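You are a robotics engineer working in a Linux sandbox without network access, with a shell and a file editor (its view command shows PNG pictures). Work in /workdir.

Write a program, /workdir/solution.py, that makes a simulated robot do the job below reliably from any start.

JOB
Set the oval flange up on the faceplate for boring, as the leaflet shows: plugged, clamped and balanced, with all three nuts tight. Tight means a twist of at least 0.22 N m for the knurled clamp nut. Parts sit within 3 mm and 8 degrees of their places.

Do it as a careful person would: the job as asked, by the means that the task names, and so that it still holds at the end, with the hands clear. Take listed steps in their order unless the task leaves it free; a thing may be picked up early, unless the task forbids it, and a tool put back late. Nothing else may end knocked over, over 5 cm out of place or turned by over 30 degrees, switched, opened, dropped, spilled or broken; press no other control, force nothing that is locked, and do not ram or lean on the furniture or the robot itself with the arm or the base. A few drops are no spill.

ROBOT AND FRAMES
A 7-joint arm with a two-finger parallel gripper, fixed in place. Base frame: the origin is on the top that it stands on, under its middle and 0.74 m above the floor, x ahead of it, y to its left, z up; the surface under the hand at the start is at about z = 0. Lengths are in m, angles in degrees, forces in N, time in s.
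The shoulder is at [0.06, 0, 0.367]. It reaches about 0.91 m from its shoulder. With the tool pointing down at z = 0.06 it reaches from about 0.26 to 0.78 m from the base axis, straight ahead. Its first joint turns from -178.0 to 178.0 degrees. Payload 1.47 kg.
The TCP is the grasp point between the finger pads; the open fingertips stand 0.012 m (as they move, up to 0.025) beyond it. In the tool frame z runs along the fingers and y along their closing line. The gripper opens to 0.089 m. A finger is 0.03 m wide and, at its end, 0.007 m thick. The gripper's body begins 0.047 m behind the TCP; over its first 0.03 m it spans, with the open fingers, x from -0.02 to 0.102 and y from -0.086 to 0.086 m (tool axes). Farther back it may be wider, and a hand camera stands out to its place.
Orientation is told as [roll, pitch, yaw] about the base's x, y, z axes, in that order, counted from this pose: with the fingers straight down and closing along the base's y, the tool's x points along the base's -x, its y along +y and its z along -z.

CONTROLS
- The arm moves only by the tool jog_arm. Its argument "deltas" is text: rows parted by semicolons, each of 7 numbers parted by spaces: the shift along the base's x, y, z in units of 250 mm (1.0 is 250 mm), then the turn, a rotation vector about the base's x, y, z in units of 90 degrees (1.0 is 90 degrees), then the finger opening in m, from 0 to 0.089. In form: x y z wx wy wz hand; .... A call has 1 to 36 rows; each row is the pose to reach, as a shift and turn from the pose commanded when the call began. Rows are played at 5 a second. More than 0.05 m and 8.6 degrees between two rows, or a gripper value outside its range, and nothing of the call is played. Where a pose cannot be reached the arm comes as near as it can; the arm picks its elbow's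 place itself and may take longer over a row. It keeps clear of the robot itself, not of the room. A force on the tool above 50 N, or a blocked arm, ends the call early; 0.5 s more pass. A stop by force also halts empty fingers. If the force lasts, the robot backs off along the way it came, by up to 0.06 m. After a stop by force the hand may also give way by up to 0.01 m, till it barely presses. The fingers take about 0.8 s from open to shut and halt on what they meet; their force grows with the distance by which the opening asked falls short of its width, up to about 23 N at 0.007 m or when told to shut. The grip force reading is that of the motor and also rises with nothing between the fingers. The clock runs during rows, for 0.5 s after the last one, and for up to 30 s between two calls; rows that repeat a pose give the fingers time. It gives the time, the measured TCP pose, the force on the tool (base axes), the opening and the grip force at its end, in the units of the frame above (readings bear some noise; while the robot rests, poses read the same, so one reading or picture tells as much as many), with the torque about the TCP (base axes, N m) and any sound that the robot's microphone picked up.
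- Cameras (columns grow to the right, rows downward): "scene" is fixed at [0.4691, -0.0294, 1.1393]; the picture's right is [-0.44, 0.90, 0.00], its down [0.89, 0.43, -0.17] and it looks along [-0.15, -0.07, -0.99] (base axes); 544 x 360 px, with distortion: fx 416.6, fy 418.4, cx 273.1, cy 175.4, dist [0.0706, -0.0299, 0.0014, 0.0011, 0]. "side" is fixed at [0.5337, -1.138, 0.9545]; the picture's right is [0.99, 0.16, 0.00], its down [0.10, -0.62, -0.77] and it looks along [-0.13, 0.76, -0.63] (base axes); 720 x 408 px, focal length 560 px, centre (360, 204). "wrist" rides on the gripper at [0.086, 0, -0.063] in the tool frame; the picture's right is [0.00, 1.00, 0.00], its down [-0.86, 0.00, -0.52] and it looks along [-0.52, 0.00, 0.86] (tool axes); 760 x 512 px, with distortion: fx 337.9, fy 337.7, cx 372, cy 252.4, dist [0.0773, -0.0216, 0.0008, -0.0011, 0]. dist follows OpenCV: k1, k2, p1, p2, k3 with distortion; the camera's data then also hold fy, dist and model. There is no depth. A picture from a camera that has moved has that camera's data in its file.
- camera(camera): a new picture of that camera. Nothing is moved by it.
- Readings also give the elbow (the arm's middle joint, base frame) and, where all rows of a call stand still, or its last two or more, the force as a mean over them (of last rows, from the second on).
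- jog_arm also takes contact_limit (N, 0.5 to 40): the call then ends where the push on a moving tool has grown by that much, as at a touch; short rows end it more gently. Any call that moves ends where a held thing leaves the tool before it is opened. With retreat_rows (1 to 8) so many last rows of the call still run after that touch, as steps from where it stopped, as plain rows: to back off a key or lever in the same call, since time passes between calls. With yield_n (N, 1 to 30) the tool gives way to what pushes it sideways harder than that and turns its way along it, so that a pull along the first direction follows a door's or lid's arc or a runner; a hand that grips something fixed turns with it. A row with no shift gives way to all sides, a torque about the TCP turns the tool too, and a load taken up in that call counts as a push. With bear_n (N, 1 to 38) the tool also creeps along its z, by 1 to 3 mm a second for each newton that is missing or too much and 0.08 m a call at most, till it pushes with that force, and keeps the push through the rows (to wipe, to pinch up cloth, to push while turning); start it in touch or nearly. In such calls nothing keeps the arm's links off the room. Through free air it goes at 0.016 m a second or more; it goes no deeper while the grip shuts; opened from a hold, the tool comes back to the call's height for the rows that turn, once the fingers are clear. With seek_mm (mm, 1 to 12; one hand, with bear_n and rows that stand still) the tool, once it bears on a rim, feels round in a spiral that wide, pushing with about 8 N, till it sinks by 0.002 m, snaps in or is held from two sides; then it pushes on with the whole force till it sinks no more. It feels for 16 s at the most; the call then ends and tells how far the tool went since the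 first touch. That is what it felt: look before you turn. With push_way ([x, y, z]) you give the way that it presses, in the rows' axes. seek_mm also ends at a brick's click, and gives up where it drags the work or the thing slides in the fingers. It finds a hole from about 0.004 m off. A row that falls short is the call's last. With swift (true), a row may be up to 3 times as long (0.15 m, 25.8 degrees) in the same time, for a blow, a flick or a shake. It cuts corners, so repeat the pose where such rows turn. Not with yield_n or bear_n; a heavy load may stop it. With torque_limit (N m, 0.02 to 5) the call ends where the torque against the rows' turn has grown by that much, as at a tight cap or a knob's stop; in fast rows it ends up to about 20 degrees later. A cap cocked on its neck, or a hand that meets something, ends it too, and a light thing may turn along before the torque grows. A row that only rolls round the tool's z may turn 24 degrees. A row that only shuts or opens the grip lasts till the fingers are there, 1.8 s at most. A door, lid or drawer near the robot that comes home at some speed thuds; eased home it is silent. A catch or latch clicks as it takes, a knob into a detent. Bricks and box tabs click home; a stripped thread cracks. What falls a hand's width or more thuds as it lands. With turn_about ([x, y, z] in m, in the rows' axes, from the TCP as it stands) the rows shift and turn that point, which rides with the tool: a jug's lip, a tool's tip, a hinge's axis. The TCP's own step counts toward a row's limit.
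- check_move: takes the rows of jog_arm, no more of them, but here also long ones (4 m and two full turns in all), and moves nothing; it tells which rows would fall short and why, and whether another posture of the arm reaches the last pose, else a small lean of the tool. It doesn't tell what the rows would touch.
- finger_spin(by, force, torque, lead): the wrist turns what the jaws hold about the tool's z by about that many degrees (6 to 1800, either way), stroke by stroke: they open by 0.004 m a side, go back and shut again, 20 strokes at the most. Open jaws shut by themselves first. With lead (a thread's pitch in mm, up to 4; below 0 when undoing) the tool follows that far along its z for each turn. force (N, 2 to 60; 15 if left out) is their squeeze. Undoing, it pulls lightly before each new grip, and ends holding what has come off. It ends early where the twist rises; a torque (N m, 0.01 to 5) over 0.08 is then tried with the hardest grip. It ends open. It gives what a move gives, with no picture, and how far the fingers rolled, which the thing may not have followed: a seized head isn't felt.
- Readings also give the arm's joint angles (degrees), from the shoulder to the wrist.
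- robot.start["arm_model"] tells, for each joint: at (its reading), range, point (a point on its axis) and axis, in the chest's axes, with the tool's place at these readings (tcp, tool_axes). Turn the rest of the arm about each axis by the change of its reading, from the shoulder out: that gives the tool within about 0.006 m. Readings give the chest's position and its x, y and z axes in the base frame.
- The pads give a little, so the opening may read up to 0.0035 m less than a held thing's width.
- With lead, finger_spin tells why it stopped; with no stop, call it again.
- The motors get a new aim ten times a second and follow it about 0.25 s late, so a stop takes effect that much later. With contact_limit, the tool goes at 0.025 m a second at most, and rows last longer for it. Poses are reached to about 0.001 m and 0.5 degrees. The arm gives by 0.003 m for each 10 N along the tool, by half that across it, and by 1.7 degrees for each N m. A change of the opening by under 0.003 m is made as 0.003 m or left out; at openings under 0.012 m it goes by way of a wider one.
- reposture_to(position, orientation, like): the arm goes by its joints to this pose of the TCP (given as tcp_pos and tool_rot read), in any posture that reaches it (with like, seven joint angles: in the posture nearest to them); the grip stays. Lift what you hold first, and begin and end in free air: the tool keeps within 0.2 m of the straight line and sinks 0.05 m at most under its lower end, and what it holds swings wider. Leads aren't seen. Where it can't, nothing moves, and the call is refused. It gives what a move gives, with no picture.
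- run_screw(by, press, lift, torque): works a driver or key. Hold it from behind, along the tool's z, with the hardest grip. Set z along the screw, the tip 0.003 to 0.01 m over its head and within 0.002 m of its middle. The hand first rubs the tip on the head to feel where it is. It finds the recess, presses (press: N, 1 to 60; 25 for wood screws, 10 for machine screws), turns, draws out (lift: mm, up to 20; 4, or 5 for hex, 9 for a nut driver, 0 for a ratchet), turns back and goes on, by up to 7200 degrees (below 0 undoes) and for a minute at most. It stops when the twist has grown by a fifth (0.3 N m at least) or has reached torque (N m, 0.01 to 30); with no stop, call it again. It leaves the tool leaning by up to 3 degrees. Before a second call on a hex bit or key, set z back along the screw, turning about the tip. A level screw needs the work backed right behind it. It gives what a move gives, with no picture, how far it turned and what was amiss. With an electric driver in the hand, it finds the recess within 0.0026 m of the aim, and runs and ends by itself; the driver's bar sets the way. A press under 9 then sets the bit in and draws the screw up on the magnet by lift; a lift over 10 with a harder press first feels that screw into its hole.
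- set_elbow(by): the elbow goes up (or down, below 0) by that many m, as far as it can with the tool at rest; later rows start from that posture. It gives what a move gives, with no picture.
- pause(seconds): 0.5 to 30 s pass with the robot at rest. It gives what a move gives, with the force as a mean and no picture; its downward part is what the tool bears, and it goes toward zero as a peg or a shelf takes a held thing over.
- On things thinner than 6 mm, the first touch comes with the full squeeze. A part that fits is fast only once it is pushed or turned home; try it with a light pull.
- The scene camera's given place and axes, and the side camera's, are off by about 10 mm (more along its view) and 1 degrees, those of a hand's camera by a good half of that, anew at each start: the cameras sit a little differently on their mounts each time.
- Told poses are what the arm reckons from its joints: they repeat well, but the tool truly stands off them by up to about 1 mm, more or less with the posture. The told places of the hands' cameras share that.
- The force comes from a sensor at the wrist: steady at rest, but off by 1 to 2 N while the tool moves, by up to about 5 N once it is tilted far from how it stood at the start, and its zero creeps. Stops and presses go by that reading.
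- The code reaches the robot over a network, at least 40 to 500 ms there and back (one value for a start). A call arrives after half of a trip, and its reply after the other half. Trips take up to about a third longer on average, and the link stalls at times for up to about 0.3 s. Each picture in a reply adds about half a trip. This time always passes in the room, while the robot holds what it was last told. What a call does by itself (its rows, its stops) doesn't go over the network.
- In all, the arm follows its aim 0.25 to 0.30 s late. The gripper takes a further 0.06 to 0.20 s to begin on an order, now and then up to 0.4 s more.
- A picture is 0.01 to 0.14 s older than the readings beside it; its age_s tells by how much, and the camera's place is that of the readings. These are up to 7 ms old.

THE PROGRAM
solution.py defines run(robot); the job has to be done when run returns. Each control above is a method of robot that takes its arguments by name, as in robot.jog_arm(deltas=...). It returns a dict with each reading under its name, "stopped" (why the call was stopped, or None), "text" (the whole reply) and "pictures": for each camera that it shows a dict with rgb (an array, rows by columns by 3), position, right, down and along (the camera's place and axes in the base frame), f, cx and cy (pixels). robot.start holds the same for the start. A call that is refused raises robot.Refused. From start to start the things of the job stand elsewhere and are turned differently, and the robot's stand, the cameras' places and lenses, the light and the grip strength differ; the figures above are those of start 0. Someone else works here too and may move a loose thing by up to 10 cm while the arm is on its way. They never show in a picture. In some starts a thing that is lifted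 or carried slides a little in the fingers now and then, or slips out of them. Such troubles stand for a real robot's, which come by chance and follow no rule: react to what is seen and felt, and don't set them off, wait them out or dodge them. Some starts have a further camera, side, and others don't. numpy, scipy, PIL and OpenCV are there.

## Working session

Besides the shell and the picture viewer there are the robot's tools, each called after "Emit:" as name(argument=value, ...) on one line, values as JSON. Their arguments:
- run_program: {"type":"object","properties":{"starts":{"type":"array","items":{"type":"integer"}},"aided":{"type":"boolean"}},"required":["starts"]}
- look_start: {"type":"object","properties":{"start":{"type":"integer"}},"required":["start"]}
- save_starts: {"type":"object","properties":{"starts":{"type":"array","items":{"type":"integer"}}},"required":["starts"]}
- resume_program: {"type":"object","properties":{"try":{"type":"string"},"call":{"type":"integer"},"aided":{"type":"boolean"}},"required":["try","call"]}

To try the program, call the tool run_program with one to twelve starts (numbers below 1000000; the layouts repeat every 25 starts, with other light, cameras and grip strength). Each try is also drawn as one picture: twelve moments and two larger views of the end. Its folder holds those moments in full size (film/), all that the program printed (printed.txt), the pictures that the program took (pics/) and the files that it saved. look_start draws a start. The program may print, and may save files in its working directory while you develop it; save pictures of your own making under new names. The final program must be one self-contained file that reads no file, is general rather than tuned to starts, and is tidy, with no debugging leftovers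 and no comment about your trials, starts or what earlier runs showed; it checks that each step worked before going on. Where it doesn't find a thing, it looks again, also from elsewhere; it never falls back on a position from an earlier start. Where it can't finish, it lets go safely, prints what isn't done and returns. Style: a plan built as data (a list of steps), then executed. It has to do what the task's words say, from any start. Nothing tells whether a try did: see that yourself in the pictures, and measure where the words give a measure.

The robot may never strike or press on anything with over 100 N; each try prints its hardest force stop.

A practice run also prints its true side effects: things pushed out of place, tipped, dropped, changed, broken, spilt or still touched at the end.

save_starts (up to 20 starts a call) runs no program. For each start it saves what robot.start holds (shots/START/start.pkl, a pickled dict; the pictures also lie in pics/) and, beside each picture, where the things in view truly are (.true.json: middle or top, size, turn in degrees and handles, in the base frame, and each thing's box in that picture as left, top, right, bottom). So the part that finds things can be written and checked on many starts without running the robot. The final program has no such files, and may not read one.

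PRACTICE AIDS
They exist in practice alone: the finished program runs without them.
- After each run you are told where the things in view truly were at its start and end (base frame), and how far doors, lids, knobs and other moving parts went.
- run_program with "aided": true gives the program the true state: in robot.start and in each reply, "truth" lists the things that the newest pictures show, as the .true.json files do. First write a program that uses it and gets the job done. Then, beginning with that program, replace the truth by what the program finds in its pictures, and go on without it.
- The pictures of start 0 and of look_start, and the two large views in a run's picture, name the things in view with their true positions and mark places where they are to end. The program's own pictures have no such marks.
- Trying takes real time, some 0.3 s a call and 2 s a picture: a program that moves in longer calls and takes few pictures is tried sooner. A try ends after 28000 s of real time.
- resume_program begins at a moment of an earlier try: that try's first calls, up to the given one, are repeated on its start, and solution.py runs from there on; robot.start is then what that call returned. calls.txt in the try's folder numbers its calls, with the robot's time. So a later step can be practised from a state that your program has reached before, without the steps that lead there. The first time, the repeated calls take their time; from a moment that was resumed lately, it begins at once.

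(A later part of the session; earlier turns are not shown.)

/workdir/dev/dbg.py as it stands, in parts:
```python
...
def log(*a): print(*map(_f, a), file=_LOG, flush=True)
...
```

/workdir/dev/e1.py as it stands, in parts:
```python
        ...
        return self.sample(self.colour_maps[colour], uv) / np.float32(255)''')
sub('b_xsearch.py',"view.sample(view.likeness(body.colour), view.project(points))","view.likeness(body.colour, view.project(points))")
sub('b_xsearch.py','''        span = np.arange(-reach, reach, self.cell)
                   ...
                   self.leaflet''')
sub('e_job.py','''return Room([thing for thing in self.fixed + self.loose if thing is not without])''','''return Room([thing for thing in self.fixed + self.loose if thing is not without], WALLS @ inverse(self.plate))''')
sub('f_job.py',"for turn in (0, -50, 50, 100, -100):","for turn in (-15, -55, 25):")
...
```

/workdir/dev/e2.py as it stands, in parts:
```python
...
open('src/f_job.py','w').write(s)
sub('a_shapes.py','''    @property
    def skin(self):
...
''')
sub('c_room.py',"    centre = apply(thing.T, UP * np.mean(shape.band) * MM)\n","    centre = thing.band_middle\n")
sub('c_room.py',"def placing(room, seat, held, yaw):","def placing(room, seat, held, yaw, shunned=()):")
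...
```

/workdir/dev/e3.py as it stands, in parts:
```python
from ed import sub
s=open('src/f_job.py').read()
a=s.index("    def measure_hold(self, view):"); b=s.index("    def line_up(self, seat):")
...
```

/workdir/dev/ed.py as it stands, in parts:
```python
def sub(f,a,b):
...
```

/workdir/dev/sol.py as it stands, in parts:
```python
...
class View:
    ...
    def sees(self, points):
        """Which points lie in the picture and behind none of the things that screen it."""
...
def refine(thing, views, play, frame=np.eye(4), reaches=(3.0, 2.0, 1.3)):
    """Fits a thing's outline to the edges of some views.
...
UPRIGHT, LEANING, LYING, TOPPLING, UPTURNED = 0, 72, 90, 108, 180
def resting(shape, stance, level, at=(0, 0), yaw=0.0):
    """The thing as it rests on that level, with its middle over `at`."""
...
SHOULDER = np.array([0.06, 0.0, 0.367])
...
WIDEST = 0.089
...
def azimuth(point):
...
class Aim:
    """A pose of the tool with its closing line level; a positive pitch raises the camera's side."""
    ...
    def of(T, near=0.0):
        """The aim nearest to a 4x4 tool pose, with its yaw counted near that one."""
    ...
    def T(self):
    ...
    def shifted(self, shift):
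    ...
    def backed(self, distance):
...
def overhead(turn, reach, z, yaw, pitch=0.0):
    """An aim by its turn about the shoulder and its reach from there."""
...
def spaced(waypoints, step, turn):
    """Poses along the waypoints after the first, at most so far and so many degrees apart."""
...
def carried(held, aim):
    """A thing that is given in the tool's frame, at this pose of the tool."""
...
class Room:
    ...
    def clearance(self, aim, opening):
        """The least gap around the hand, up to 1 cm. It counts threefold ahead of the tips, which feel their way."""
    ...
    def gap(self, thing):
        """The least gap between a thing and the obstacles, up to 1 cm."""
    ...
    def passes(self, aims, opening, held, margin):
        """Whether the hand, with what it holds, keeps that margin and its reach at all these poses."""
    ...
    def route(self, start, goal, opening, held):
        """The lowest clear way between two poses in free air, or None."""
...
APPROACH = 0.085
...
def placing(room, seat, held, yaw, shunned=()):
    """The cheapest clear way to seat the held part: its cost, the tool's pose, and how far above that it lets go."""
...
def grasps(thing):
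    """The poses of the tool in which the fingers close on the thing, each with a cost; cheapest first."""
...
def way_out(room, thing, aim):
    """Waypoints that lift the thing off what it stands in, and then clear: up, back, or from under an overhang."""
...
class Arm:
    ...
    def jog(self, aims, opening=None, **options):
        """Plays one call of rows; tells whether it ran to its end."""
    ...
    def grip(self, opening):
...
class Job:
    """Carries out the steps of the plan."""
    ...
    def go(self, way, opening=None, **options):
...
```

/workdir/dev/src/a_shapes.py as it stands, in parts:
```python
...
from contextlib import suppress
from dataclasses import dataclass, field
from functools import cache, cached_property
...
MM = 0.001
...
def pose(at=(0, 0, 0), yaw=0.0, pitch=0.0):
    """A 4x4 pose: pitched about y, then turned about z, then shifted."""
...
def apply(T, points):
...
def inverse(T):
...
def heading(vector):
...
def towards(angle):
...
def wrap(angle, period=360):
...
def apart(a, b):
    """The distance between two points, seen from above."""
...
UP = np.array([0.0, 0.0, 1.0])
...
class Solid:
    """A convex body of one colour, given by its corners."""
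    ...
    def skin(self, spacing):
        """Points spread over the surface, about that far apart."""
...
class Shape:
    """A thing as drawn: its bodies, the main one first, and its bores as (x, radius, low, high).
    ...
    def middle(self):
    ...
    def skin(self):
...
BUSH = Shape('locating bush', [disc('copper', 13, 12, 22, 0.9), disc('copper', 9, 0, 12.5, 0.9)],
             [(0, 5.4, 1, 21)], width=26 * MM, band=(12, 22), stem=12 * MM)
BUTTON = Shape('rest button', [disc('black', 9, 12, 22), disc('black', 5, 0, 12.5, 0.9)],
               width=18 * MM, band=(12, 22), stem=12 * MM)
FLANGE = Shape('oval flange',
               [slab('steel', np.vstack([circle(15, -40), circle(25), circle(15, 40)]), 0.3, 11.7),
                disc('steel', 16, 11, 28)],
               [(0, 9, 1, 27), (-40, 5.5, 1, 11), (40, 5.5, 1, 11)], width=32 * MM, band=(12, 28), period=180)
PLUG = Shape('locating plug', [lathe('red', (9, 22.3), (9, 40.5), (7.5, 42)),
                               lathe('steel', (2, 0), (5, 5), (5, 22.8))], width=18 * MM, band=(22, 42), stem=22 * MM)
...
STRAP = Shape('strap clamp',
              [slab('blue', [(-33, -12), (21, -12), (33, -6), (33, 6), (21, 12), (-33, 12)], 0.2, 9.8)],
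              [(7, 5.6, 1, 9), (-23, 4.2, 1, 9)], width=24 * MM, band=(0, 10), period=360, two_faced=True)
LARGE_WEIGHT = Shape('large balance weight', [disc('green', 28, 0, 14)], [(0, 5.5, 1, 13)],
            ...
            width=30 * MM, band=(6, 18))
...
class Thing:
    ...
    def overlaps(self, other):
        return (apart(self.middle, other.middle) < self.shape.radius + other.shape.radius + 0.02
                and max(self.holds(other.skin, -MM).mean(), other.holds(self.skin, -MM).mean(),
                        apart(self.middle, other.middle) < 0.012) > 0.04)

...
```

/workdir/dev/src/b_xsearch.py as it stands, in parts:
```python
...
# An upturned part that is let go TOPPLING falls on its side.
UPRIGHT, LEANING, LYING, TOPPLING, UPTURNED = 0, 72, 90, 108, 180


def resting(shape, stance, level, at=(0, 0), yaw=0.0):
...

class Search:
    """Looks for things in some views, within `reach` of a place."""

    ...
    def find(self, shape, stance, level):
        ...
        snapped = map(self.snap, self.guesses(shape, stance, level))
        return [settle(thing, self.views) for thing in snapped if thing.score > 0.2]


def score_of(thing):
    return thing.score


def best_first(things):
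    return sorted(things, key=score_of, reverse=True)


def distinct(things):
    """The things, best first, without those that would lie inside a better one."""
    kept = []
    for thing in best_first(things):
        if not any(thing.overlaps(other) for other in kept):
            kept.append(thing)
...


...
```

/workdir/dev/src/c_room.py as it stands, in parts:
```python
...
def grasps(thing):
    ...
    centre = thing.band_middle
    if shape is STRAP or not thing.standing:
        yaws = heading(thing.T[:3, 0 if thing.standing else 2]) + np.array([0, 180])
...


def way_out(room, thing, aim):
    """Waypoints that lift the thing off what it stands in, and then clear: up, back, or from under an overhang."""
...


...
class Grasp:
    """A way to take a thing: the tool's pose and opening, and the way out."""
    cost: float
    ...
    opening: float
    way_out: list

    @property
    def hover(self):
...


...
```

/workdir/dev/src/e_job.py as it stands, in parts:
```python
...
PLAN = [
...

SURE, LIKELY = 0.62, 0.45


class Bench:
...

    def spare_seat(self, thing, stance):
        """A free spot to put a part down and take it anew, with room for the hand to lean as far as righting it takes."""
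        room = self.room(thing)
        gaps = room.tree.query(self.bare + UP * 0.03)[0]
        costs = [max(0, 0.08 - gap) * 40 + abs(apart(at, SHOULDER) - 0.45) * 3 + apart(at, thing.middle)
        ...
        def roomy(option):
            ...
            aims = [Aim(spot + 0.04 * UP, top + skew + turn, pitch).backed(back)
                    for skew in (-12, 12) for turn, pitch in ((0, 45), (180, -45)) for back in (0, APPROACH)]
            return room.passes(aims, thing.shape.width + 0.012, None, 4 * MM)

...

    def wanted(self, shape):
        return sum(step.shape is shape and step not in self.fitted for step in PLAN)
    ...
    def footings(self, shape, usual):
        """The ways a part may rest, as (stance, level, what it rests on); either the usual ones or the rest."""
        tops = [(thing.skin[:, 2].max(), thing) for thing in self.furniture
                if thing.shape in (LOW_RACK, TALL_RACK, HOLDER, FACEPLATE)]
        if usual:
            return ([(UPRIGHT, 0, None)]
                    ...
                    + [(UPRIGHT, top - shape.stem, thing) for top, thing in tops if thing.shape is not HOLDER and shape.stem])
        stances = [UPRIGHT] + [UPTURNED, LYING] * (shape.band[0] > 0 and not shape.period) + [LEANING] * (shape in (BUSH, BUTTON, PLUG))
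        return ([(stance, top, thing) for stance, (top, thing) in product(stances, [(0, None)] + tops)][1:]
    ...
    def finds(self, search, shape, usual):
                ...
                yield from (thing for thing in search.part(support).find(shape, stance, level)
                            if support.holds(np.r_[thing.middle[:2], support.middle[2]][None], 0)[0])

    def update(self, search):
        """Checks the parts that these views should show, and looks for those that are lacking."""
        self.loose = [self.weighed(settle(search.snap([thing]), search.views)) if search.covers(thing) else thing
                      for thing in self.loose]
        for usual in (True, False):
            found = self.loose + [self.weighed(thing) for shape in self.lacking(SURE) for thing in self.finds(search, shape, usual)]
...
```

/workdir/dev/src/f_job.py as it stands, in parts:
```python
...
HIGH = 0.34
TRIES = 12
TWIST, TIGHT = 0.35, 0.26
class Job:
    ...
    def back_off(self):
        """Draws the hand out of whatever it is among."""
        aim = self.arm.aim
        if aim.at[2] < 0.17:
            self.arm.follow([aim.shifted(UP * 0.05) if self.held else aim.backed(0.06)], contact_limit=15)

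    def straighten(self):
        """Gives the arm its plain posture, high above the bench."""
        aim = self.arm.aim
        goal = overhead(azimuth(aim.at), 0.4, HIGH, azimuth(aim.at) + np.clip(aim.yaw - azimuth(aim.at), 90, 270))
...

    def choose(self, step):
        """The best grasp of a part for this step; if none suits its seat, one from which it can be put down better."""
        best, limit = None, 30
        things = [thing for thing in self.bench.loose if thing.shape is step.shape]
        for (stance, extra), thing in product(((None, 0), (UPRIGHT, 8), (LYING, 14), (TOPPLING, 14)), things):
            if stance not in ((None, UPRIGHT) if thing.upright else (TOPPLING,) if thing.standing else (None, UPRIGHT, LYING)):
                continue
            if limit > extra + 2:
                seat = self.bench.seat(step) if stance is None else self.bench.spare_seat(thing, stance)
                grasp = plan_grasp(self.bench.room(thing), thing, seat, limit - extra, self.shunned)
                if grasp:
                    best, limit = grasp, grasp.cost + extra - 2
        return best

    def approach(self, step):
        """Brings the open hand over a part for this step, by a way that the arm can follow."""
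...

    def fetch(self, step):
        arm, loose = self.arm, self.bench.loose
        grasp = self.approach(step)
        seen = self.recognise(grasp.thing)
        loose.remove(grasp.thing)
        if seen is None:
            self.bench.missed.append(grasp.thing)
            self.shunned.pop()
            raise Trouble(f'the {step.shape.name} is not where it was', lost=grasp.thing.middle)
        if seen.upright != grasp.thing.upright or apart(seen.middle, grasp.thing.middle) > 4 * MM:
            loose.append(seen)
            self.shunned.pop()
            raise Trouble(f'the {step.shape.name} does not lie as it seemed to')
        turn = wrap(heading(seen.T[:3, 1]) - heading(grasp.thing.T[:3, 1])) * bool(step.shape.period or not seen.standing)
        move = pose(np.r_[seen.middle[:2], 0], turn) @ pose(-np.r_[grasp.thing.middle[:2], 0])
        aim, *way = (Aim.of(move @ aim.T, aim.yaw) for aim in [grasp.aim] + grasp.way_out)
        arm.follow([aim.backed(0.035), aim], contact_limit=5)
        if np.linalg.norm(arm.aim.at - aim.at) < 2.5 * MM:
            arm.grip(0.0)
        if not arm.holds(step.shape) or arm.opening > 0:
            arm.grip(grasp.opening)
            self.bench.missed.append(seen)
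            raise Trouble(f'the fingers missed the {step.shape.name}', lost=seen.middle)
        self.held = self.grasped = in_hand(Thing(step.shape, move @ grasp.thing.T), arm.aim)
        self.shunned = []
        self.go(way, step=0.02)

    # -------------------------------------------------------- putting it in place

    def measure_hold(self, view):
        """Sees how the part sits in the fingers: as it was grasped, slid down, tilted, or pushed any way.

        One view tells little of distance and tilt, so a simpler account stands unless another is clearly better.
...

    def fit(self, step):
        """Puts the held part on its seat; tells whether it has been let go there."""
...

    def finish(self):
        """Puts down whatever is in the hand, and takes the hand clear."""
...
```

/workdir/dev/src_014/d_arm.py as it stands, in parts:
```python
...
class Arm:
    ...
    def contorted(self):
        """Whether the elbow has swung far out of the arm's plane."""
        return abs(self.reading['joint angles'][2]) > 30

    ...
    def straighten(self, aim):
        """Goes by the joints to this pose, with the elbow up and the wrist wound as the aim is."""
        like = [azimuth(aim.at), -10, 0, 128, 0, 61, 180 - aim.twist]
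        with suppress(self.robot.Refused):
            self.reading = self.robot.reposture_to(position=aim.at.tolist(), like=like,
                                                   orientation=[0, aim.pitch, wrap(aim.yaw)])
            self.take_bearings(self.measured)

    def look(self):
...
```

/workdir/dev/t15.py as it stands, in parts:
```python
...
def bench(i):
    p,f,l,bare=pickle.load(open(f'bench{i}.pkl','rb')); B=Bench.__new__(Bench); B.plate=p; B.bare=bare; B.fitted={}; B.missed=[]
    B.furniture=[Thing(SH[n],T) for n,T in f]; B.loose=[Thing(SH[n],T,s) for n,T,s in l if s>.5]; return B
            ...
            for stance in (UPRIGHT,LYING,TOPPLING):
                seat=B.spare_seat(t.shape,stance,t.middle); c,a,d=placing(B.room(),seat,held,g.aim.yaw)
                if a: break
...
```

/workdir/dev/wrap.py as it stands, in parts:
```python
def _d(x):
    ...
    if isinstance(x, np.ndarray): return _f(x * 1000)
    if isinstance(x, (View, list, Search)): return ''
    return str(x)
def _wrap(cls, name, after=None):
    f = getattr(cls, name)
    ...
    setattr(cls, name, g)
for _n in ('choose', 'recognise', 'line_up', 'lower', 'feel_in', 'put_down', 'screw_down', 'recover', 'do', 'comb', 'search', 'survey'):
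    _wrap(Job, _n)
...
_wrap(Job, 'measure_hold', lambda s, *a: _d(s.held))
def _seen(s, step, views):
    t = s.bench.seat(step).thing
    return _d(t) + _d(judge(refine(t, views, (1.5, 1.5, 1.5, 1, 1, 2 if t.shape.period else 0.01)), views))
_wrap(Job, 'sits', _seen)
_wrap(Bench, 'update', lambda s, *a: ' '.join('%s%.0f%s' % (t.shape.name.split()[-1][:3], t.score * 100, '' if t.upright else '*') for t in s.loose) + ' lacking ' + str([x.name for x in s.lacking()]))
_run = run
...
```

```bash
cd /workdir/dev; cat > e4.py <<'EOF'
from ed import sub
s=open('src/f_job.py').read()
a=s.index("    def fit(self, step):"); b=s.index("    def finish(self):")
s=s[:a]+'''    def is_over(self, seat):
        """Whether the held part is still seen level and in line with its seat."""
        self.measure_hold(self.look())
        thing = carried(self.held, self.arm.aim)
        return thing.standing and apart(thing.middle, seat.thing.middle) < 3.5 * MM

    def fit(self, step):
        """Puts the held part on its seat; tells whether it has been let go there."""
        seat = self.bench.seat(step)
        lined_up = self.line_up(seat)
        if lined_up is None:
            self.put_down()
            return False
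        aim, drop = lined_up
        entered = seat.slides - 0.5 * MM if step.shape is NUT else max(seat.slides - 5 * MM, 3 * MM)
        left = self.lower(aim, drop, 6)
        if left > (entered if step.shape is NUT else drop + 2 * MM):
            left = self.lower(aim, drop, 14)
        if left > entered and seat.slides:
            left = self.feel_in(aim)
        if left > entered or left > drop + 2 * MM and not self.is_over(seat):
            raise Trouble(f'the {step.shape.name} does not go in')
        self.tight = step.shape is NUT and self.screw_down()
        self.let_go()
        return True

    def check(self, step):
        """Enters the step as done if its part is seen on the seat, and a nut came tight; else looks for the part."""
        thing = self.bench.seat(step).thing

        def sits(seen, least):
            off = np.linalg.norm(seen.landmarks - thing.landmarks, axis=1).max()
            return seen.score > least and off < 2.5 * MM and (step.shape is not NUT or self.tight)

        views = [self.look()]
        seen = inspect(thing, views)
        if not sits(seen, SURE):
            views = self.look_at(thing.middle, 3) or views
            seen = inspect(thing, views)
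        if sits(seen, LIKELY):
            self.bench.fitted[step] = thing
        elif seen.score > SURE:
            self.bench.loose.append(seen)
        else:
            self.bench.update(Search(views, thing.middle, 0.2))
        return step in self.bench.fitted

    # -------------------------------------------------------- steps

    def recover(self, step, trouble):
        """Gets clear after a trouble, and looks for the part if it is lost."""
        self.back_off()
        self.mind_hold()
        if trouble.lost is None:
            self.straighten()
        elif apart(trouble.lost, self.bench.seat(step).thing.middle) < 0.04:
            self.check(step)
        else:
            self.search(trouble.lost)
        for turn in range(0, 360, 90):
            if trouble.lost is not None and step.shape in self.bench.lacking(SURE):
                self.search(trouble.lost + 0.16 * towards(azimuth(trouble.lost) + turn), 2)

    def find(self, shape):
        """Makes sure that a loose part of that kind is known."""
        for sides in (2, 3, 0):
            if any(thing.shape is shape for thing in self.bench.loose):
                return
            self.comb(sides)
        raise GiveUp(f'a {shape.name} is nowhere to be seen')

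    def do(self, step):
        """Fetches the step's part, fits it and checks it, and tries again where that fails."""
        trouble, self.tight = None, False
        for _ in range(TRIES):
            try:
                if trouble:
                    self.recover(step, trouble)
                    trouble = None
                if self.held is None and step not in self.bench.fitted:
                    self.find(step.shape)
                    self.fetch(step)
                if self.held and self.fit(step) and not self.check(step):
                    raise Trouble(f'the {step.shape.name} does not sit right', lost=self.bench.seat(step).thing.middle)
            except Trouble as new:
                print(f'{step.what}: {new}')
                trouble = new
            if step in self.bench.fitted:
                return
        raise GiveUp(f'the {step.what} cannot be fitted')

'''+s[b:]
open('src/f_job.py','w').write(s)
sub('f_job.py',"TRIES = 12","TRIES = 16")
sub('f_job.py','''        things = [thing for thing in self.bench.loose if thing.shape is step.shape]
''','''        things = [thing for thing in self.bench.loose if thing.shape is step.shape]
        things = [thing for thing in things if self.bench.on_faceplate(thing)] or things
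''')
sub('f_job.py','''        aim = self.arm.aim
        goal = overhead(azimuth(aim.at), 0.4, HIGH, azimuth(aim.at) + np.clip(aim.yaw - azimuth(aim.at), 90, 270))
        self.arm.follow(self.bench.room().route(aim, goal, self.arm.width, self.held) or [aim.backed(0.08)])
        if self.arm.aim.at[2] > HIGH - 0.05:
            self.arm.straighten(goal)
        self.mind_hold()
''','''        for pitch in (0, 40):
            aim, turn = self.arm.aim, azimuth(self.bench.plate[:3, 3])
            goal = overhead(turn, 0.42, HIGH, turn + 180, pitch)
            self.arm.follow(self.bench.room().route(aim, goal, self.arm.width, self.held) or [aim.backed(0.08)])
            if self.arm.aim.at[2] > HIGH - 0.05 and self.arm.straighten(goal):
                break
        self.mind_hold()
''')
sub('d_arm.py','''        """Goes by the joints to this pose, with the elbow up and the wrist wound as the aim is."""
        like = [azimuth(aim.at), -10, 0, 128, 0, 61, 180 - aim.twist]
        with suppress(self.robot.Refused):
            self.reading = self.robot.reposture_to(position=aim.at.tolist(), like=like,
                                                   orientation=[0, aim.pitch, wrap(aim.yaw)])
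            self.take_bearings(self.measured)
''','''        """Goes by the joints to this pose, with the elbow up and the wrist wound as the aim is; tells whether it did."""
        like = [azimuth(aim.at), -10, 0, 128, 0, 61 - aim.pitch, 180 - aim.twist]
        try:
            self.reading = self.robot.reposture_to(position=aim.at.tolist(), like=like,
                                                   orientation=[0, aim.pitch, wrap(aim.yaw)])
        except self.robot.Refused:
            return False
        self.take_bearings(self.measured)
        return True
''')
sub('d_arm.py','''        """Whether the elbow has swung far out of the arm's plane."""
        return abs(self.reading['joint angles'][2]) > 30''','''        """Whether the elbow or the wrist has swung far out of the arm's plane."""
        joints = self.reading['joint angles']
        return abs(joints[2]) > 30 or abs(joints[4]) > 80''')
sub('b_xsearch.py','''class Search:''','''def inspect(thing, views):
    """The thing as the views show it, which is just about there, or else askew if they agree better on that."""
    near = judge(refine(thing, views, (1.5, 1.5, 1.5, 1, 1, 2 if thing.shape.period else 0.01)), views)
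    if len(views) < 2:
        return near
    askew = judge(refine(thing, views, (5, 5, 8, 6, 6, 8 if thing.shape.period else 0.01), reaches=(12, 8, 5, 3, 2, 1.3)), views)
    return askew if askew.score > near.score + 0.08 else near


class Search:''')
sub('b_xsearch.py','''        return [settle(thing, self.views) for thing in snapped if thing.score > 0.2]
''','''        return [settle(thing, self.views) for thing in snapped if thing.score > 0.2]

    def propped(self, thing):
        """The thing as it fits best if one side of it has come to rest on something."""
        guesses = [thing]
        for yaw, tilt in product(range(0, 360, 45), (20, 45)):
            pivot = pose(thing.middle + UP * thing.shape.radius * tilt / 80, yaw, tilt)
            guesses.append(Thing(thing.shape, pivot @ inverse(pose(thing.middle, yaw)) @ thing.T))
        guess = self.snap(guesses)
        views = [view for view in self.views if view.sees(guess.landmarks).mean() > 0.45]
        if len(views) < 2:
            return thing
        seen = judge(refine(guess, views, (4, 4, 4, 8, 8, 8), reaches=(8, 5, 3, 2, 1.3)), views)
        return seen if seen.score > max(thing.score + 0.1, SURE) else thing
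''')
sub('e_job.py','''SURE, LIKELY = 0.62, 0.45

''','')
sub('b_xsearch.py','''UPRIGHT, LEANING, LYING, TOPPLING, UPTURNED = 0, 72, 90, 108, 180
''','''UPRIGHT, LEANING, LYING, TOPPLING, UPTURNED = 0, 72, 90, 108, 180
SURE, LIKELY = 0.62, 0.45
''')
sub('e_job.py','''    def wanted(self, shape):''','''    def on_faceplate(self, thing):
        return apart(thing.middle, self.plate[:3, 3]) < FACEPLATE.radius and thing.middle[2] > FACE_HEIGHT - 0.01

    def wanted(self, shape):''')
sub('e_job.py','''        tops = [(thing.skin[:, 2].max(), thing) for thing in self.furniture
                if thing.shape in (LOW_RACK, TALL_RACK, HOLDER, FACEPLATE)]
''','''        flat = (LOW_RACK, TALL_RACK, HOLDER, FACEPLATE) + (FLANGE, STRAP, LARGE_WEIGHT, SMALL_WEIGHT) * (not usual)
        tops = [(apply(thing.T, thing.shape.solids[0].corners)[:, 2].max(), thing) for thing in self.fixed if thing.shape in flat]
''')
sub('e_job.py',"if support.holds(np.r_[thing.middle[:2], support.middle[2]][None], 0)[0])","if support.holds(np.r_[thing.middle[:2], level][None], 4 * MM)[0])")
s=open('src/e_job.py').read()
a=s.index("    def update(self, search):")
s=s[:a]+'''    def keep(self, things):
        """Takes the likeliest of these things, as many as are wanted, for the loose parts."""
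        things = distinct(thing for thing in things
                          if thing.score > LIKELY and not any(map(thing.overlaps, self.fitted.values())))
        self.loose = [thing for shape in PARTS for thing in [t for t in things if t.shape is shape][:self.wanted(shape)]]

    def update(self, search):
        """Checks the parts that these views should show, and looks for those that are lacking, in ever rarer ways."""
        self.loose = [self.weighed(settle(search.snap([thing]), search.views))
                      if search.covers(thing) and not thing.slanted else thing for thing in self.loose]
        self.keep(self.loose)
        doubtful = []
        for usual in (True, False):
            found = [thing for shape in self.lacking(SURE) for thing in self.finds(search, shape, usual)]
            self.keep(self.loose + [self.weighed(thing) for thing in found])
            doubtful += found
        for shape in self.lacking(SURE):
            known = list(self.fitted.values()) + [thing for thing in self.loose if thing.score > SURE]
            others = distinct(thing for thing in doubtful if thing.shape is shape
                              and all(np.linalg.norm(thing.middle - other.middle) > 0.008 for other in known))
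            self.keep(self.loose + [self.weighed(search.propped(thing)) for thing in others[:6]])
'''
open('src/e_job.py','w').write(s)
sub('a_shapes.py',"apart(self.middle, other.middle) < 0.012) > 0.04)","np.linalg.norm((self.middle - other.middle) * (1, 1, 0.5)) < 0.012) > 0.04)")
EOF
python3 e4.py; grep -n "slanted" src/*.py; sed -n '/^def settle/,/^$/p' src/b_xsearch.py
```

```text
src/e_job.py:132:                      if search.covers(thing) and not thing.slanted else thing for thing in self.loose]
def settle(thing, views):
    """Fits a thing that rests on something level to the views that show it, and judges it."""
    views = [view for view in views if view.sees(thing.landmarks).mean() > 0.45]
    lean = 0.01 if abs(thing.T[2, 2]) > 0.9999 else 2
    play = (3, 3, 0.5, lean, lean, 6 if thing.shape.period or not thing.standing else 0.01)
    return judge(refine(thing, views, play), views) if views else Thing(thing.shape, thing.T)
```

```bash
cd /workdir/dev; cat > e5.py <<'EOF'
from ed import sub
sub('e_job.py','''[self.weighed(settle(search.snap([thing]), search.views))
                      if search.covers(thing) and not thing.slanted else thing for thing in self.loose]
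        self.keep(self.loose)''','''[self.weighed(settle(search.snap([thing]), search.views)) if search.covers(thing) else thing
                      for thing in self.loose]
        self.keep(self.loose)''')
sub('a_shapes.py','''max(self.holds(other.skin, -MM).mean(), other.holds(self.skin, -MM).mean(),
                        np.linalg.norm((self.middle - other.middle) * (1, 1, 0.5)) < 0.012) > 0.04)''','''max(self.holds(other.skin, -MM).mean(), other.holds(self.skin, -MM).mean()) > 0.04)''')
sub('b_xsearch.py',"if not any(thing.overlaps(other) for other in kept):","if not any(apart(thing.middle, other.middle) < 0.012 or thing.overlaps(other) for other in kept):")
sub('e_job.py','''    def keep(self, things):''','''    def clashes(self, thing):
        """Whether the thing would lie inside a fitted part, other than on its way to a seat of its own."""
        seats = [self.seat(step).thing for step in PLAN if step.shape is thing.shape and step not in self.fitted]
        return (all(apart(thing.middle, seat.middle) > 5 * MM for seat in seats)
                and any(map(thing.overlaps, self.fitted.values())))

    def keep(self, things):''')
sub('e_job.py','''distinct(thing for thing in things
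                          if thing.score > LIKELY and not any(map(thing.overlaps, self.fitted.values())))''','''distinct(thing for thing in things if thing.score > LIKELY and not self.clashes(thing))''')
s=open('wrap.py').read()
s=s.replace('''def _seen(s, step, views):
    t = s.bench.seat(step).thing
    return _d(t) + _d(judge(refine(t, views, (1.5, 1.5, 1.5, 1, 1, 2 if t.shape.period else 0.01)), views))
_wrap(Job, 'sits', _seen)
''','''_wrap(Job, 'check'); _wrap(Job, 'is_over')
_inspect = inspect
def inspect(thing, views):
    r = _inspect(thing, views); log('> inspect', len(views), 'off', (r.middle - thing.middle) * 1000, 'tilt%.0f' % np.degrees(np.arccos(min(r.T[2, 2], 1))), 's%.2f' % r.score); return r
import fcntl, random
_survey_cal = calibrate
_lock = []
def calibrate(*a):
    if not _lock:
        _lock.append(open('/tmp/heavy%d.lock' % random.SystemRandom().randrange(3), 'w')); fcntl.flock(_lock[0], fcntl.LOCK_EX)
    return _survey_cal(*a)
_comb = Job.comb
def _comb2(self, sides):
    if _lock and not _lock[0].closed: _lock[0].close()
    return _comb(self, sides)
Job.comb = _comb2
''').replace("'comb', 'search'","'comb', 'find_', 'search'").replace("'find_', ","")
s=s.replace("if isinstance(x, (View, list, Search)): return ''","if isinstance(x, (View, list, Search)): return ''\n    if isinstance(x, tuple): return ' '.join(map(_d, x))\n    if isinstance(x, Shape): return x.name")
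open('wrap.py','w').write(s)
EOF
python3 e5.py; cat > drop.py <<'EOF'
# ---- stress test: lets parts fall on purpose
_DROP = 0.33
_rng = None
_dropped = set()
def _drop_now(job):
    log('FORCED DROP', job.held.shape.name, job.arm.aim.at * 1000)
    job.arm.jog([job.arm.aim] * 2, job.held.shape.width + 0.005); job.arm.grip(0.0); job.mind_hold()
_fetch = Job.fetch
def _fetch2(self, step):
    global _rng
    _rng = _rng or random.Random(int(np.asarray(self.robot.start['pictures']['wrist']['rgb']).sum()))
    _fetch(self, step)
    if step not in _dropped:
        _dropped.add(step)
        if _rng.random() < _DROP:
            if _rng.random() < 0.25:
                seat = self.bench.seat(step); _, aim, _ = placing(self.bench.room(), seat, self.held, self.arm.aim.yaw)
                way = aim and self.bench.room().route(self.arm.aim, aim.shifted(seat.hover), self.arm.width, self.held)
                if way: self.go(way[:_rng.randint(1, len(way))])
            _drop_now(self)
Job.fetch = _fetch2
EOF
./build.sh dbg.py wrap.py; sed -i 's/B.spare_seat(t.shape,stance,t.middle)/B.spare_seat(t,stance)/' t15.py t19.py; sed -i 's/B.bare=bare;/B.bare=bare[(abs(apply(inverse(p),bare)[:,:2])<BENCH_SIZE\/2-0.11).all(1)];/' t15.py; (python3 t15.py 0 1 2 3 4 5 > o1.txt 2>&1 &  python3 t15.py 6 7 8 9 10 11 > o2.txt 2>&1; wait); cat o1.txt o2.txt | sed -E 's/\|?[a-z]{3} [2-5] p0//g'
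```

```text
0 t23 |fla 2 p-10|plu 2 p-10|plu 2 p-10|pos 1 p0|pos 1 p0|was 4 p10
1 t32 |bus 5 p-10 T4|plu 1 p0|pos 1 p0|pos 1 p0|wei 1 p0|was 3 p10|was 7 p10 T5|nut>B 4 p20 T4|nut>B 6 p30
2 t20 |bus 11 p-30|fla 1 p0|plu 1 p0|plu 1 p0|pos 1 p0|pos 2 p-10|was 3 p10|was 5 p10 T3|nut>B 3 p20
3 t15 |fla 1 p0|plu 1 p0|plu 1 p0|pos 1 p0|pos 1 p0|wei 3 p10|wei 9 p38|was 3 p10|nut>B 5 p30
4 t31 |fla 1 p0|plu 1 p0|plu 1 p0|pos 1 p0|pos 3 p-10 T6|nut>B 3 p20 T5|nut>B 4 p20
5 t37 |bus 7 p-20 T4|but 5 p-10 T6|fla 2 p-10|plu 1 p0|plu 1 p0|pos 1 p0|pos 4 p-10|wei 4 p10|nut>B 3 p-20 T7 T3|nut>B 3 p20 T4
6 t32 bus 5 p-10 T4|bus 6 p-10 T4 T3|fla 1 p0|plu 3 p-10|plu 1 p0|pos 1 p0|pos 3 p-10|wei 8 p20 T5
7 t22 |fla 1 p0|plu 1 p0|plu 1 p0|pos 1 p0|pos>B 2 p0|pos 11 p-45 T4|wei 4 p10|was 3 p10|was 3 p10
8 t14  T3|fla 1 p0|plu 1 p0|plu 1 p0|str 8 p-10
9 t21 |but 6 p0 T3|fla 1 p-10|plu 2 p-10|plu 3 p-10 T4|pos 1 p0|pos 1 p0|str 7 p0|wei 8 p30
10 t22 |fla 1 p0|plu 1 p0|plu 1 p0|pos 1 p0|pos 1 p0|wei 1 p0|was 3 p10|was 6 p10|nut>B 7 p38|nut>B 5 p30
11 t20 |bus 11 p-30|but 6 p0|fla 1 p0|plu 1 p0|plu 1 p0|pos 1 p0|wei 5 p20|was 3 p10|was 4 p10|was 8 p20 T3
```

```bash
cd /workdir/dev; cat > t20.py <<'EOF'
from t19 import *
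rng=np.random.default_rng(int(sys.argv[1]))
cases=[(0,LEANING),(1,LEANING),(0,UPTURNED),(2,LEANING),(3,LEANING),(2,UPTURNED),(5,LEANING),(6,LYING),(7,LYING),(8,LYING),(16,LYING),(16,UPTURNED)]
for k,stance in cases:
    res=[]; t0=time.time()
    for rep in range(int(sys.argv[2])):
        i=int(rng.integers(12)); J=job(i); B=J.bench; step=PLAN[k]
        for s in PLAN[:k]:
            B.fitted[s]=B.seat(s).thing; L=[t for t in B.loose if t.shape is s.shape]
            if L: B.loose.remove(L[0])
        old=[t for t in B.loose if t.shape is step.shape]
        B.loose=[t for t in B.loose if t.shape is not step.shape]
        while 1:
            t=resting(step.shape,stance,0,old[0].middle[:2]+rng.normal(0,.04,2),rng.uniform(0,360))
            if B.room().gap(t)>0.004 and not any(t.overlaps(o) for o in B.fixed) and not B.on_faceplate(Thing(t.shape,pose(UP*.1)@t.T)): break
        B.loose.append(t); res.append('L%d r%.2f: '%(i,apart(t.middle,SHOULDER))+chain(J,step))
    print(step.what,stance,res,'t%.0f'%(time.time()-t0),flush=True)
EOF
(python3 t20.py 1 2 > o1.txt 2>&1 &  python3 t20.py 2 2 > o2.txt 2>&1; wait); cat o1.txt o2.txt
```

```text
centre bush 72 ['L5 r0.49: L10/-8 d0 S-38/33 d5 c11', 'L6 r0.22: NONE'] t9
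outer bush 72 ['L10 r0.28: L-10/8 d0 S-20/52 d5 c10', 'L9 r0.37: S-20/52 d5 c10'] t7
centre bush 180 ['L4 r0.29: L-38/34 d2 S-38/33 d5 c11', 'L4 r0.35: L-38/34 d2 S-38/33 d5 c11'] t13
first rest button 72 ['L8 r0.38: S-20/52 d5 c15', 'L11 r0.41: L10/-8 d0 S-45/27 d5 c13'] t8
second rest button 72 ['L5 r0.42: L0/-17 d0 S20/-52 d5 c12', 'L7 r0.34: NONE'] t6
first rest button 180 ['L4 r0.50: L-20/52 d10 S20/-52 d5 c13', 'L0 r0.25: NONE'] t5
centre plug 72 ['L8 r0.44: S20/-52 d5 c12', 'L6 r0.29: S-38/33 d0 c6'] t6
outer plug 90 ['L6 r0.36: L0/0 d0 S38/-52 d7 c11', 'L9 r0.19: L-20/-20 d0 S-38/52 d7 c13'] t9
first heel post 90 ['L3 r0.34: S-45/45 d5 c12', 'L8 r0.54: L20/20 d0 S-45/45 d5 c12'] t7
second heel post 90 ['L10 r0.40: S45/-45 d5 c11', 'L1 r0.48: NONE'] t3
first clamp nut 90 ['L5 r0.50: L-10/-10 d0 U-38/52 d0 S0/0 d0 c1', 'L11 r0.59: L20/19 d0 U-38/52 d0 S0/0 d0 c1'] t15
first clamp nut 180 ['L10 r0.65: L-30/42 d0 U-38/52 d0 S0/0 d0 c1', 'L9 r0.64: L-38/34 d0 U-38/52 d0 S0/0 d0 c1'] t14
centre bush 72 ['L10 r0.56: L-10/-27 d0 S-38/34 d5 c11', 'L3 r0.46: S20/-52 d5 c16'] t11
outer bush 72 ['L3 r0.38: S52/-20 d5 c10', 'L6 r0.20: S-20/52 d5 c10'] t6
centre bush 180 ['L10 r0.54: NONE', 'L8 r0.47: NONE'] t2
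first rest button 72 ['L11 r0.39: S20/-52 d5 c16', 'L3 r0.38: S52/-20 d5 c12'] t5
second rest button 72 ['L7 r0.32: L0/-18 d2 S-45/27 d5 c13', 'L7 r0.27: S-20/52 d5 c14'] t5
first rest button 180 ['L5 r0.27: L-20/52 d10 S20/-52 d5 c12', 'L7 r0.51: NONE'] t8
centre plug 72 ['L1 r0.52: L10/-8 d0 S-45/45 d2 c10', 'L9 r0.28: S-30/42 d0 c7'] t6
outer plug 90 ['L6 r0.39: L0/0 d0 S38/-52 d7 c11', 'L2 r0.29: L-20/-20 d0 S52/-38 d0 c10'] t7
first heel post 90 ['L1 r0.43: S38/-52 d2 c16', 'L0 r0.33: S38/-52 d2 c11'] t5
second heel post 90 ['L3 r0.36: NONE', 'L3 r0.34: L0/0 d0 S45/-45 d5 c11'] t4
first clamp nut 90 ['L3 r0.63: L10/10 d0 U-38/52 d0 S0/0 d0 c1', 'L7 r0.57: L10/10 d0 U-38/52 d0 S0/0 d0 c1'] t13
first clamp nut 180 ['L11 r0.60: L-38/33 d0 U-38/52 d0 S0/0 d0 c1', 'L9 r0.70: L-38/34 d0 U-38/52 d0 S0/0 d0 c1'] t15
```

```bash
cd /workdir/dev; cat > t21.py <<'EOF'
from t19 import *
import st
# how often can a fallen part be grasped at all (any grasp with way out)?
def anygrasp(B,t):
    room=B.room(t); n=[0,0,0]
    for cost,aim in grasps(t):
        if cost>14: break
        w=t.shape.width
        if room.clearance(aim,w+0.006)<0.7*MM: continue
        n[0]+=1
        if not(room.passes([aim],w,None,0.7*MM) and room.passes(spaced([aim,aim.backed(APPROACH)],0.02,10),w+0.006,None,0.7*MM)): continue
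        n[1]+=1
        if way_out(room,t,aim): return None
    return n
def top(B,t):
    im=np.full((300,300,3),255,np.uint8)
    for o in B.fixed+B.loose+[t]:
        for s in o.shape.solids:
            p=(apply(o.T,s.corners)-t.middle)[:,:2]*(1500,-1500)+150
            cv2.polylines(im,[cv2.convexHull(p.astype(np.int32))],True,(255,0,0) if o is t else (0,0,0),1)
    cv2.rectangle(im,(0,0),(299,299),(0,0,255)); return im
if __name__=='__main__':
  rng=np.random.default_rng(0); ims=[]; N=0
  for rep in range(150):
    k,stance=[(0,LEANING),(0,UPTURNED),(2,LEANING),(2,UPTURNED),(5,LEANING),(7,LYING),(16,LYING)][rep%7]
    i=int(rng.integers(12)); J=job(i); B=J.bench; step=PLAN[k]
    for s in PLAN[:k]:
        B.fitted[s]=B.seat(s).thing; L=[t for t in B.loose if t.shape is s.shape]
        if L: B.loose.remove(L[0])
    old=[t for t in B.loose if t.shape is step.shape][0]; B.loose.remove(old)
    while 1:
        t=resting(step.shape,stance,0,old.middle[:2]+rng.normal(0,.04,2),rng.uniform(0,360))
        if B.room().gap(t)>0.001 and not any(t.overlaps(o) for o in B.fixed) and apart(t.middle,B.plate[:3,3])>0.11: break
    n=anygrasp(B,t); N+=1
    if n: print(rep,i,step.what,stance,n,'r%.2f'%apart(t.middle,SHOULDER)); ims.append(top(B,t))
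  print(len(ims),N); st.show(ims[:20],5)
EOF
time python3 t21.py
```

```text
4 0 centre plug 72 [0, 0, 0] r0.23
23 1 first rest button 72 [0, 0, 0] r0.51
32 9 centre plug 72 [0, 0, 0] r0.27
35 9 centre bush 72 [0, 0, 0] r0.50
45 11 first rest button 180 [0, 0, 0] r0.43
63 6 centre bush 72 [0, 0, 0] r0.24
65 8 first rest button 72 [0, 0, 0] r0.34
72 7 first rest button 72 [0, 0, 0] r0.55
74 9 centre plug 72 [0, 0, 0] r0.25
82 9 first heel post 90 [0, 0, 0] r0.48
107 7 first rest button 72 [0, 0, 0] r0.57
111 3 first clamp nut 90 [0, 0, 0] r0.59
116 2 centre plug 72 [0, 0, 0] r0.48
128 11 first rest button 72 [0, 0, 0] r0.38
131 8 first heel post 90 [0, 0, 0] r0.54
135 8 first rest button 72 [0, 0, 0] r0.35
141 11 centre bush 180 [0, 0, 0] r0.35
142 2 first rest button 72 [0, 0, 0] r0.44
149 4 first rest button 72 [0, 0, 0] r0.41
19 150
real	0m16.884s
user	0m25.869s
sys	0m0.239s
```

View /workdir/pics/m2.png

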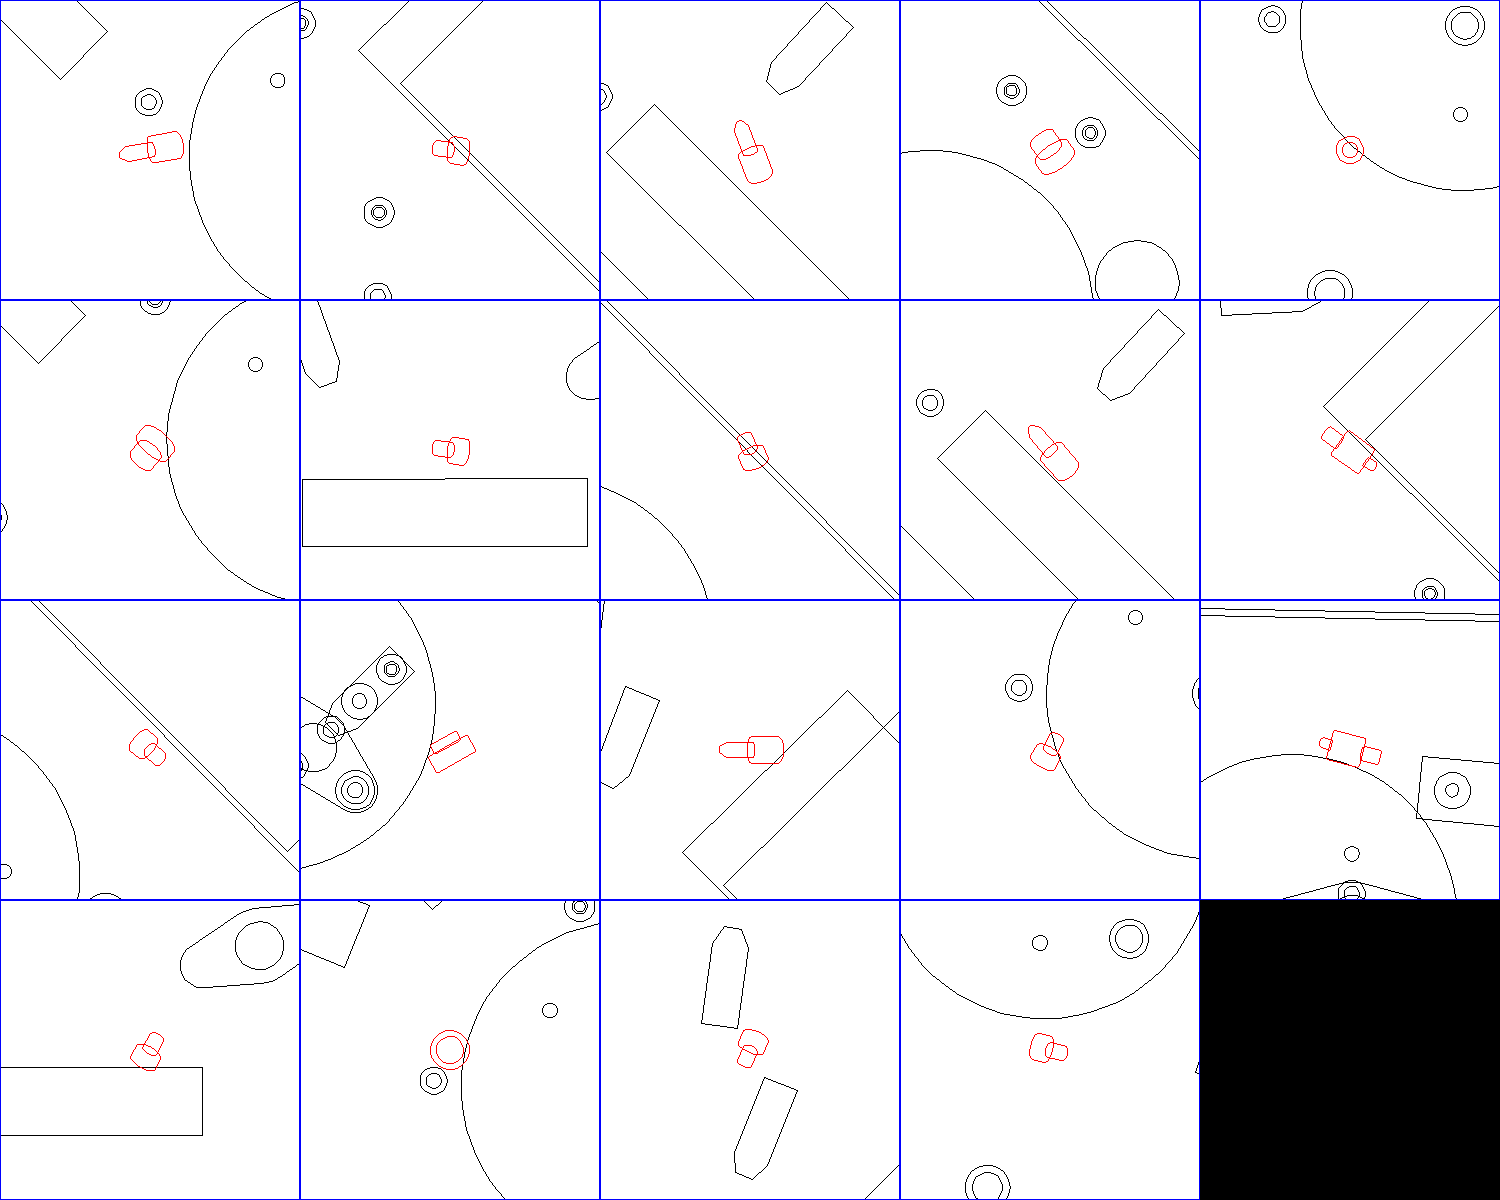

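```bash
cd /workdir/dev; cat > e6.py <<'EOF'
from ed import sub
s=open('src/f_job.py').read()
a=s.index("    def choose(self, step):"); b=s.index("    def approach(self, step):")
s=s[:a]+'''    def choose(self, step):
        """The best grasp of a part for this step; if none suits its seat, one from which it can be put down better."""
        bench, best, limit = self.bench, None, 34
        parts = [thing for thing in bench.loose if thing.shape is step.shape]
        for extra, part, taken, stance in handlings([part for part in parts if bench.on_faceplate(part)] or parts):
            if limit < extra + 2:
                break
            seat = bench.seat(step) if stance is None else bench.spare_seat(taken, stance, part)
            grasp = plan_grasp(bench.room(part), taken, seat, limit - extra, self.shunned)
            if grasp:
                best, limit = replace(grasp, part=part), grasp.cost + extra - 2
        return best

'''+s[b:]
a=s.index("    def fetch(self, step):"); b=s.index("    # -------------------------------------------------------- putting it in place")
s=s[:a]+'''    def fetch(self, step):
        arm, bench = self.arm, self.bench
        grasp = self.approach(step)
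        part, shape = grasp.part, grasp.thing.shape
        seen = self.recognise(part)
        bench.loose.remove(part)
        if seen is None:
            bench.missed.append(part)
            self.shunned.pop()
            raise Trouble(f'the {shape.name} is not where it was', lost=part.middle)
        if seen.upright != part.upright or apart(seen.middle, part.middle) > 4 * MM:
            bench.loose.append(seen)
            self.shunned.pop()
            raise Trouble(f'the {shape.name} does not lie as it seemed to')
        axis = 0 if seen.standing else 2
        turn = wrap(heading(seen.T[:3, axis]) - heading(part.T[:3, axis])) * bool(part.shape.period or axis)
        move = pose(seen.middle * (1, 1, 0), turn) @ pose(part.middle * (-1, -1, 0))
        aim, *way = (Aim.of(move @ aim.T, aim.yaw) for aim in [grasp.aim] + grasp.way_out)
        arm.follow([aim.backed(0.035), aim], contact_limit=5)
        if np.linalg.norm(arm.aim.at - aim.at) < 2.5 * MM:
            arm.grip(0.0)
            if shape is not part.shape:
                shape.width = max(arm.width, 0.012)
        if not arm.holds(shape) or arm.opening > 0:
            arm.grip(grasp.opening)
            bench.missed.append(seen)
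            raise Trouble(f'the fingers missed the {shape.name}', lost=seen.middle)
        self.held = self.grasped = in_hand(Thing(shape, move @ grasp.thing.T), arm.aim)
        self.shunned = []
        self.go(way, step=0.02)

'''+s[b:]
open('src/f_job.py','w').write(s)
sub('f_job.py',"        lined_up = self.line_up(seat)\n        if lined_up is None:","        lined_up = self.line_up(seat) if self.held.shape is step.shape else None\n        if lined_up is None:")
sub('a_shapes.py',"from dataclasses import dataclass, field","from dataclasses import dataclass, field, replace")
sub('e_job.py',"def spare_seat(self, thing, stance):","def spare_seat(self, thing, stance, without=None):")
sub('e_job.py',"        room = self.room(thing)\n        gaps","        room = self.room(without)\n        gaps")
sub('e_job.py',"for skew in (-12, 12) for turn, pitch in ((0, 45), (180, -45)) for back in (0, APPROACH)]\n            return room.passes(aims, thing.shape.width + 0.012, None, 4 * MM)","for skew in (-12, 12) for turn, pitch in ((0, 45), (180, -45)) for back in (0, APPROACH)]\n            return room.passes(aims, 0.04, None, 4 * MM)")
sub('e_job.py',"[UPRIGHT] + [UPTURNED, LYING] * (shape.band[0] > 0 and not shape.period) + [LEANING] * (shape in (BUSH, BUTTON, PLUG))",
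 "([UPRIGHT] + [UPTURNED] * (not shape.two_faced) + [LYING] * (not shape.period)\n                   + [LEANING] * (shape in (BUSH, BUTTON, PLUG)))")
sub('c_room.py',"    if shape is STRAP or not thing.standing:","    if shape.period == 360 or not thing.standing:")
sub('c_room.py','''    """A way to take a thing: the tool's pose and opening, and the way out."""''','''    """A way to take a thing: the tool's pose and opening, and the way out. The thing may stand for a part as it lies."""''')
sub('c_room.py',"    way_out: list\n","    way_out: list\n    part: Thing = None\n")
sub('c_room.py','''def way_out(room, thing, aim):''','''def bundled(part, skew):
    """A part as it lies, taken for a thing of its own that is gripped end to end, or askew by that much."""
    level = pose(yaw=heading(part.T[:3, 2]) + 90 + skew)
    corners = apply(inverse(level) @ part.T, part.shape.corners)
    low, high = corners.min(0), corners.max(0)
    T = level @ pose((*(low + high)[:2] / 2, low[2]))
    solids = [Solid(apply(inverse(T) @ part.T, solid.corners) / MM, solid.colour) for solid in part.shape.solids]
    waist = (part.band_middle[2] - low[2]) / MM
    return Thing(Shape(part.shape.name, solids, width=(high - low)[1], band=(waist - 5, waist + 5), period=360), T)


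def handlings(parts):
    """Ways to go on with one of the parts, as (cost, part, the thing taken, stance on the bench or None for the seat).

    A fallen part may have to be laid down first so that it can be righted, and a hemmed-in one hauled out anyhow.
    """
    for cost, stance in ((0, None), (8, UPRIGHT)):
        yield from ((cost, part, part, stance) for part in parts if part.upright or not part.standing)
    yield from ((14, part, part, TOPPLING if part.standing else LYING) for part in parts if not part.upright)
    for cost, skew in ((19, 0), (21, 90), (22, 20), (22, -20), (23, 70), (23, -70), (25, 45), (25, -45)):
        hauled = ((cost, part, bundled(part, skew), UPRIGHT) for part in parts)
        yield from (option for option in hauled if option[2].shape.width < WIDEST - 0.015)


def way_out(room, thing, aim):''')
EOF
python3 e6.py; ./build.sh dbg.py wrap.py; cat > t22.py <<'EOF'
from t21 import *
rng=np.random.default_rng(0); ims=[]; N=0
for rep in range(150):
    k,stance=[(0,LEANING),(0,UPTURNED),(2,LEANING),(2,UPTURNED),(5,LEANING),(7,LYING),(16,LYING)][rep%7]
    i=int(rng.integers(12)); J=job(i); B=J.bench; step=PLAN[k]
    for s in PLAN[:k]:
        B.fitted[s]=B.seat(s).thing; L=[t for t in B.loose if t.shape is s.shape]
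        if L: B.loose.remove(L[0])
    old=[t for t in B.loose if t.shape is step.shape][0]; B.loose.remove(old)
    while 1:
        t=resting(step.shape,stance,0,old.middle[:2]+rng.normal(0,.04,2),rng.uniform(0,360))
        if B.room().gap(t)>0.001 and not any(t.overlaps(o) for o in B.fixed) and apart(t.middle,B.plate[:3,3])>0.11: break
    if anygrasp(B,t):
        for o in [o for o in B.loose if o.shape is step.shape]: B.loose.remove(o); B.furniture.append(o)
        B.loose.append(t); t0=time.time(); g=J.choose(step)
        print(rep,step.what,stance,g and ('c%.0f w%.0f p%d skew%.0f'%(g.cost,g.thing.shape.width*1000,g.aim.pitch,wrap(g.aim.yaw-90-heading(t.T[:3,2]),180))),'t%.0f'%(time.time()-t0),flush=True)
EOF
python3 t22.py
```

```text
4 centre plug 72 None t3
23 first rest button 72 None t2
32 centre plug 72 c5 w43 p-10 skew0 t2
35 centre bush 72 c4 w27 p0 skew0 t1
45 first rest button 180 None t3
63 centre bush 72 c9 w30 p0 skew45 t2
65 first rest button 72 c3 w25 p0 skew0 t1
72 first rest button 72 c10 w25 p0 skew20 t1
74 centre plug 72 c5 w43 p-10 skew0 t2
82 first heel post 90 c8 w41 p20 skew0 t3
107 first rest button 72 c4 w25 p20 skew0 t1
111 first clamp nut 90 c6 w25 p-10 skew-20 t2
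116 centre plug 72 c4 w42 p-20 skew20 t3
128 first rest button 72 c9 w24 p-10 skew45 t2
131 first heel post 90 c4 w41 p-10 skew0 t1
135 first rest button 72 c7 w20 p-10 skew-70 t2
141 centre bush 180 None t3
142 first rest button 72 c6 w25 p20 skew0 t1
149 first rest button 72 c3 w25 p-10 skew0 t1
```

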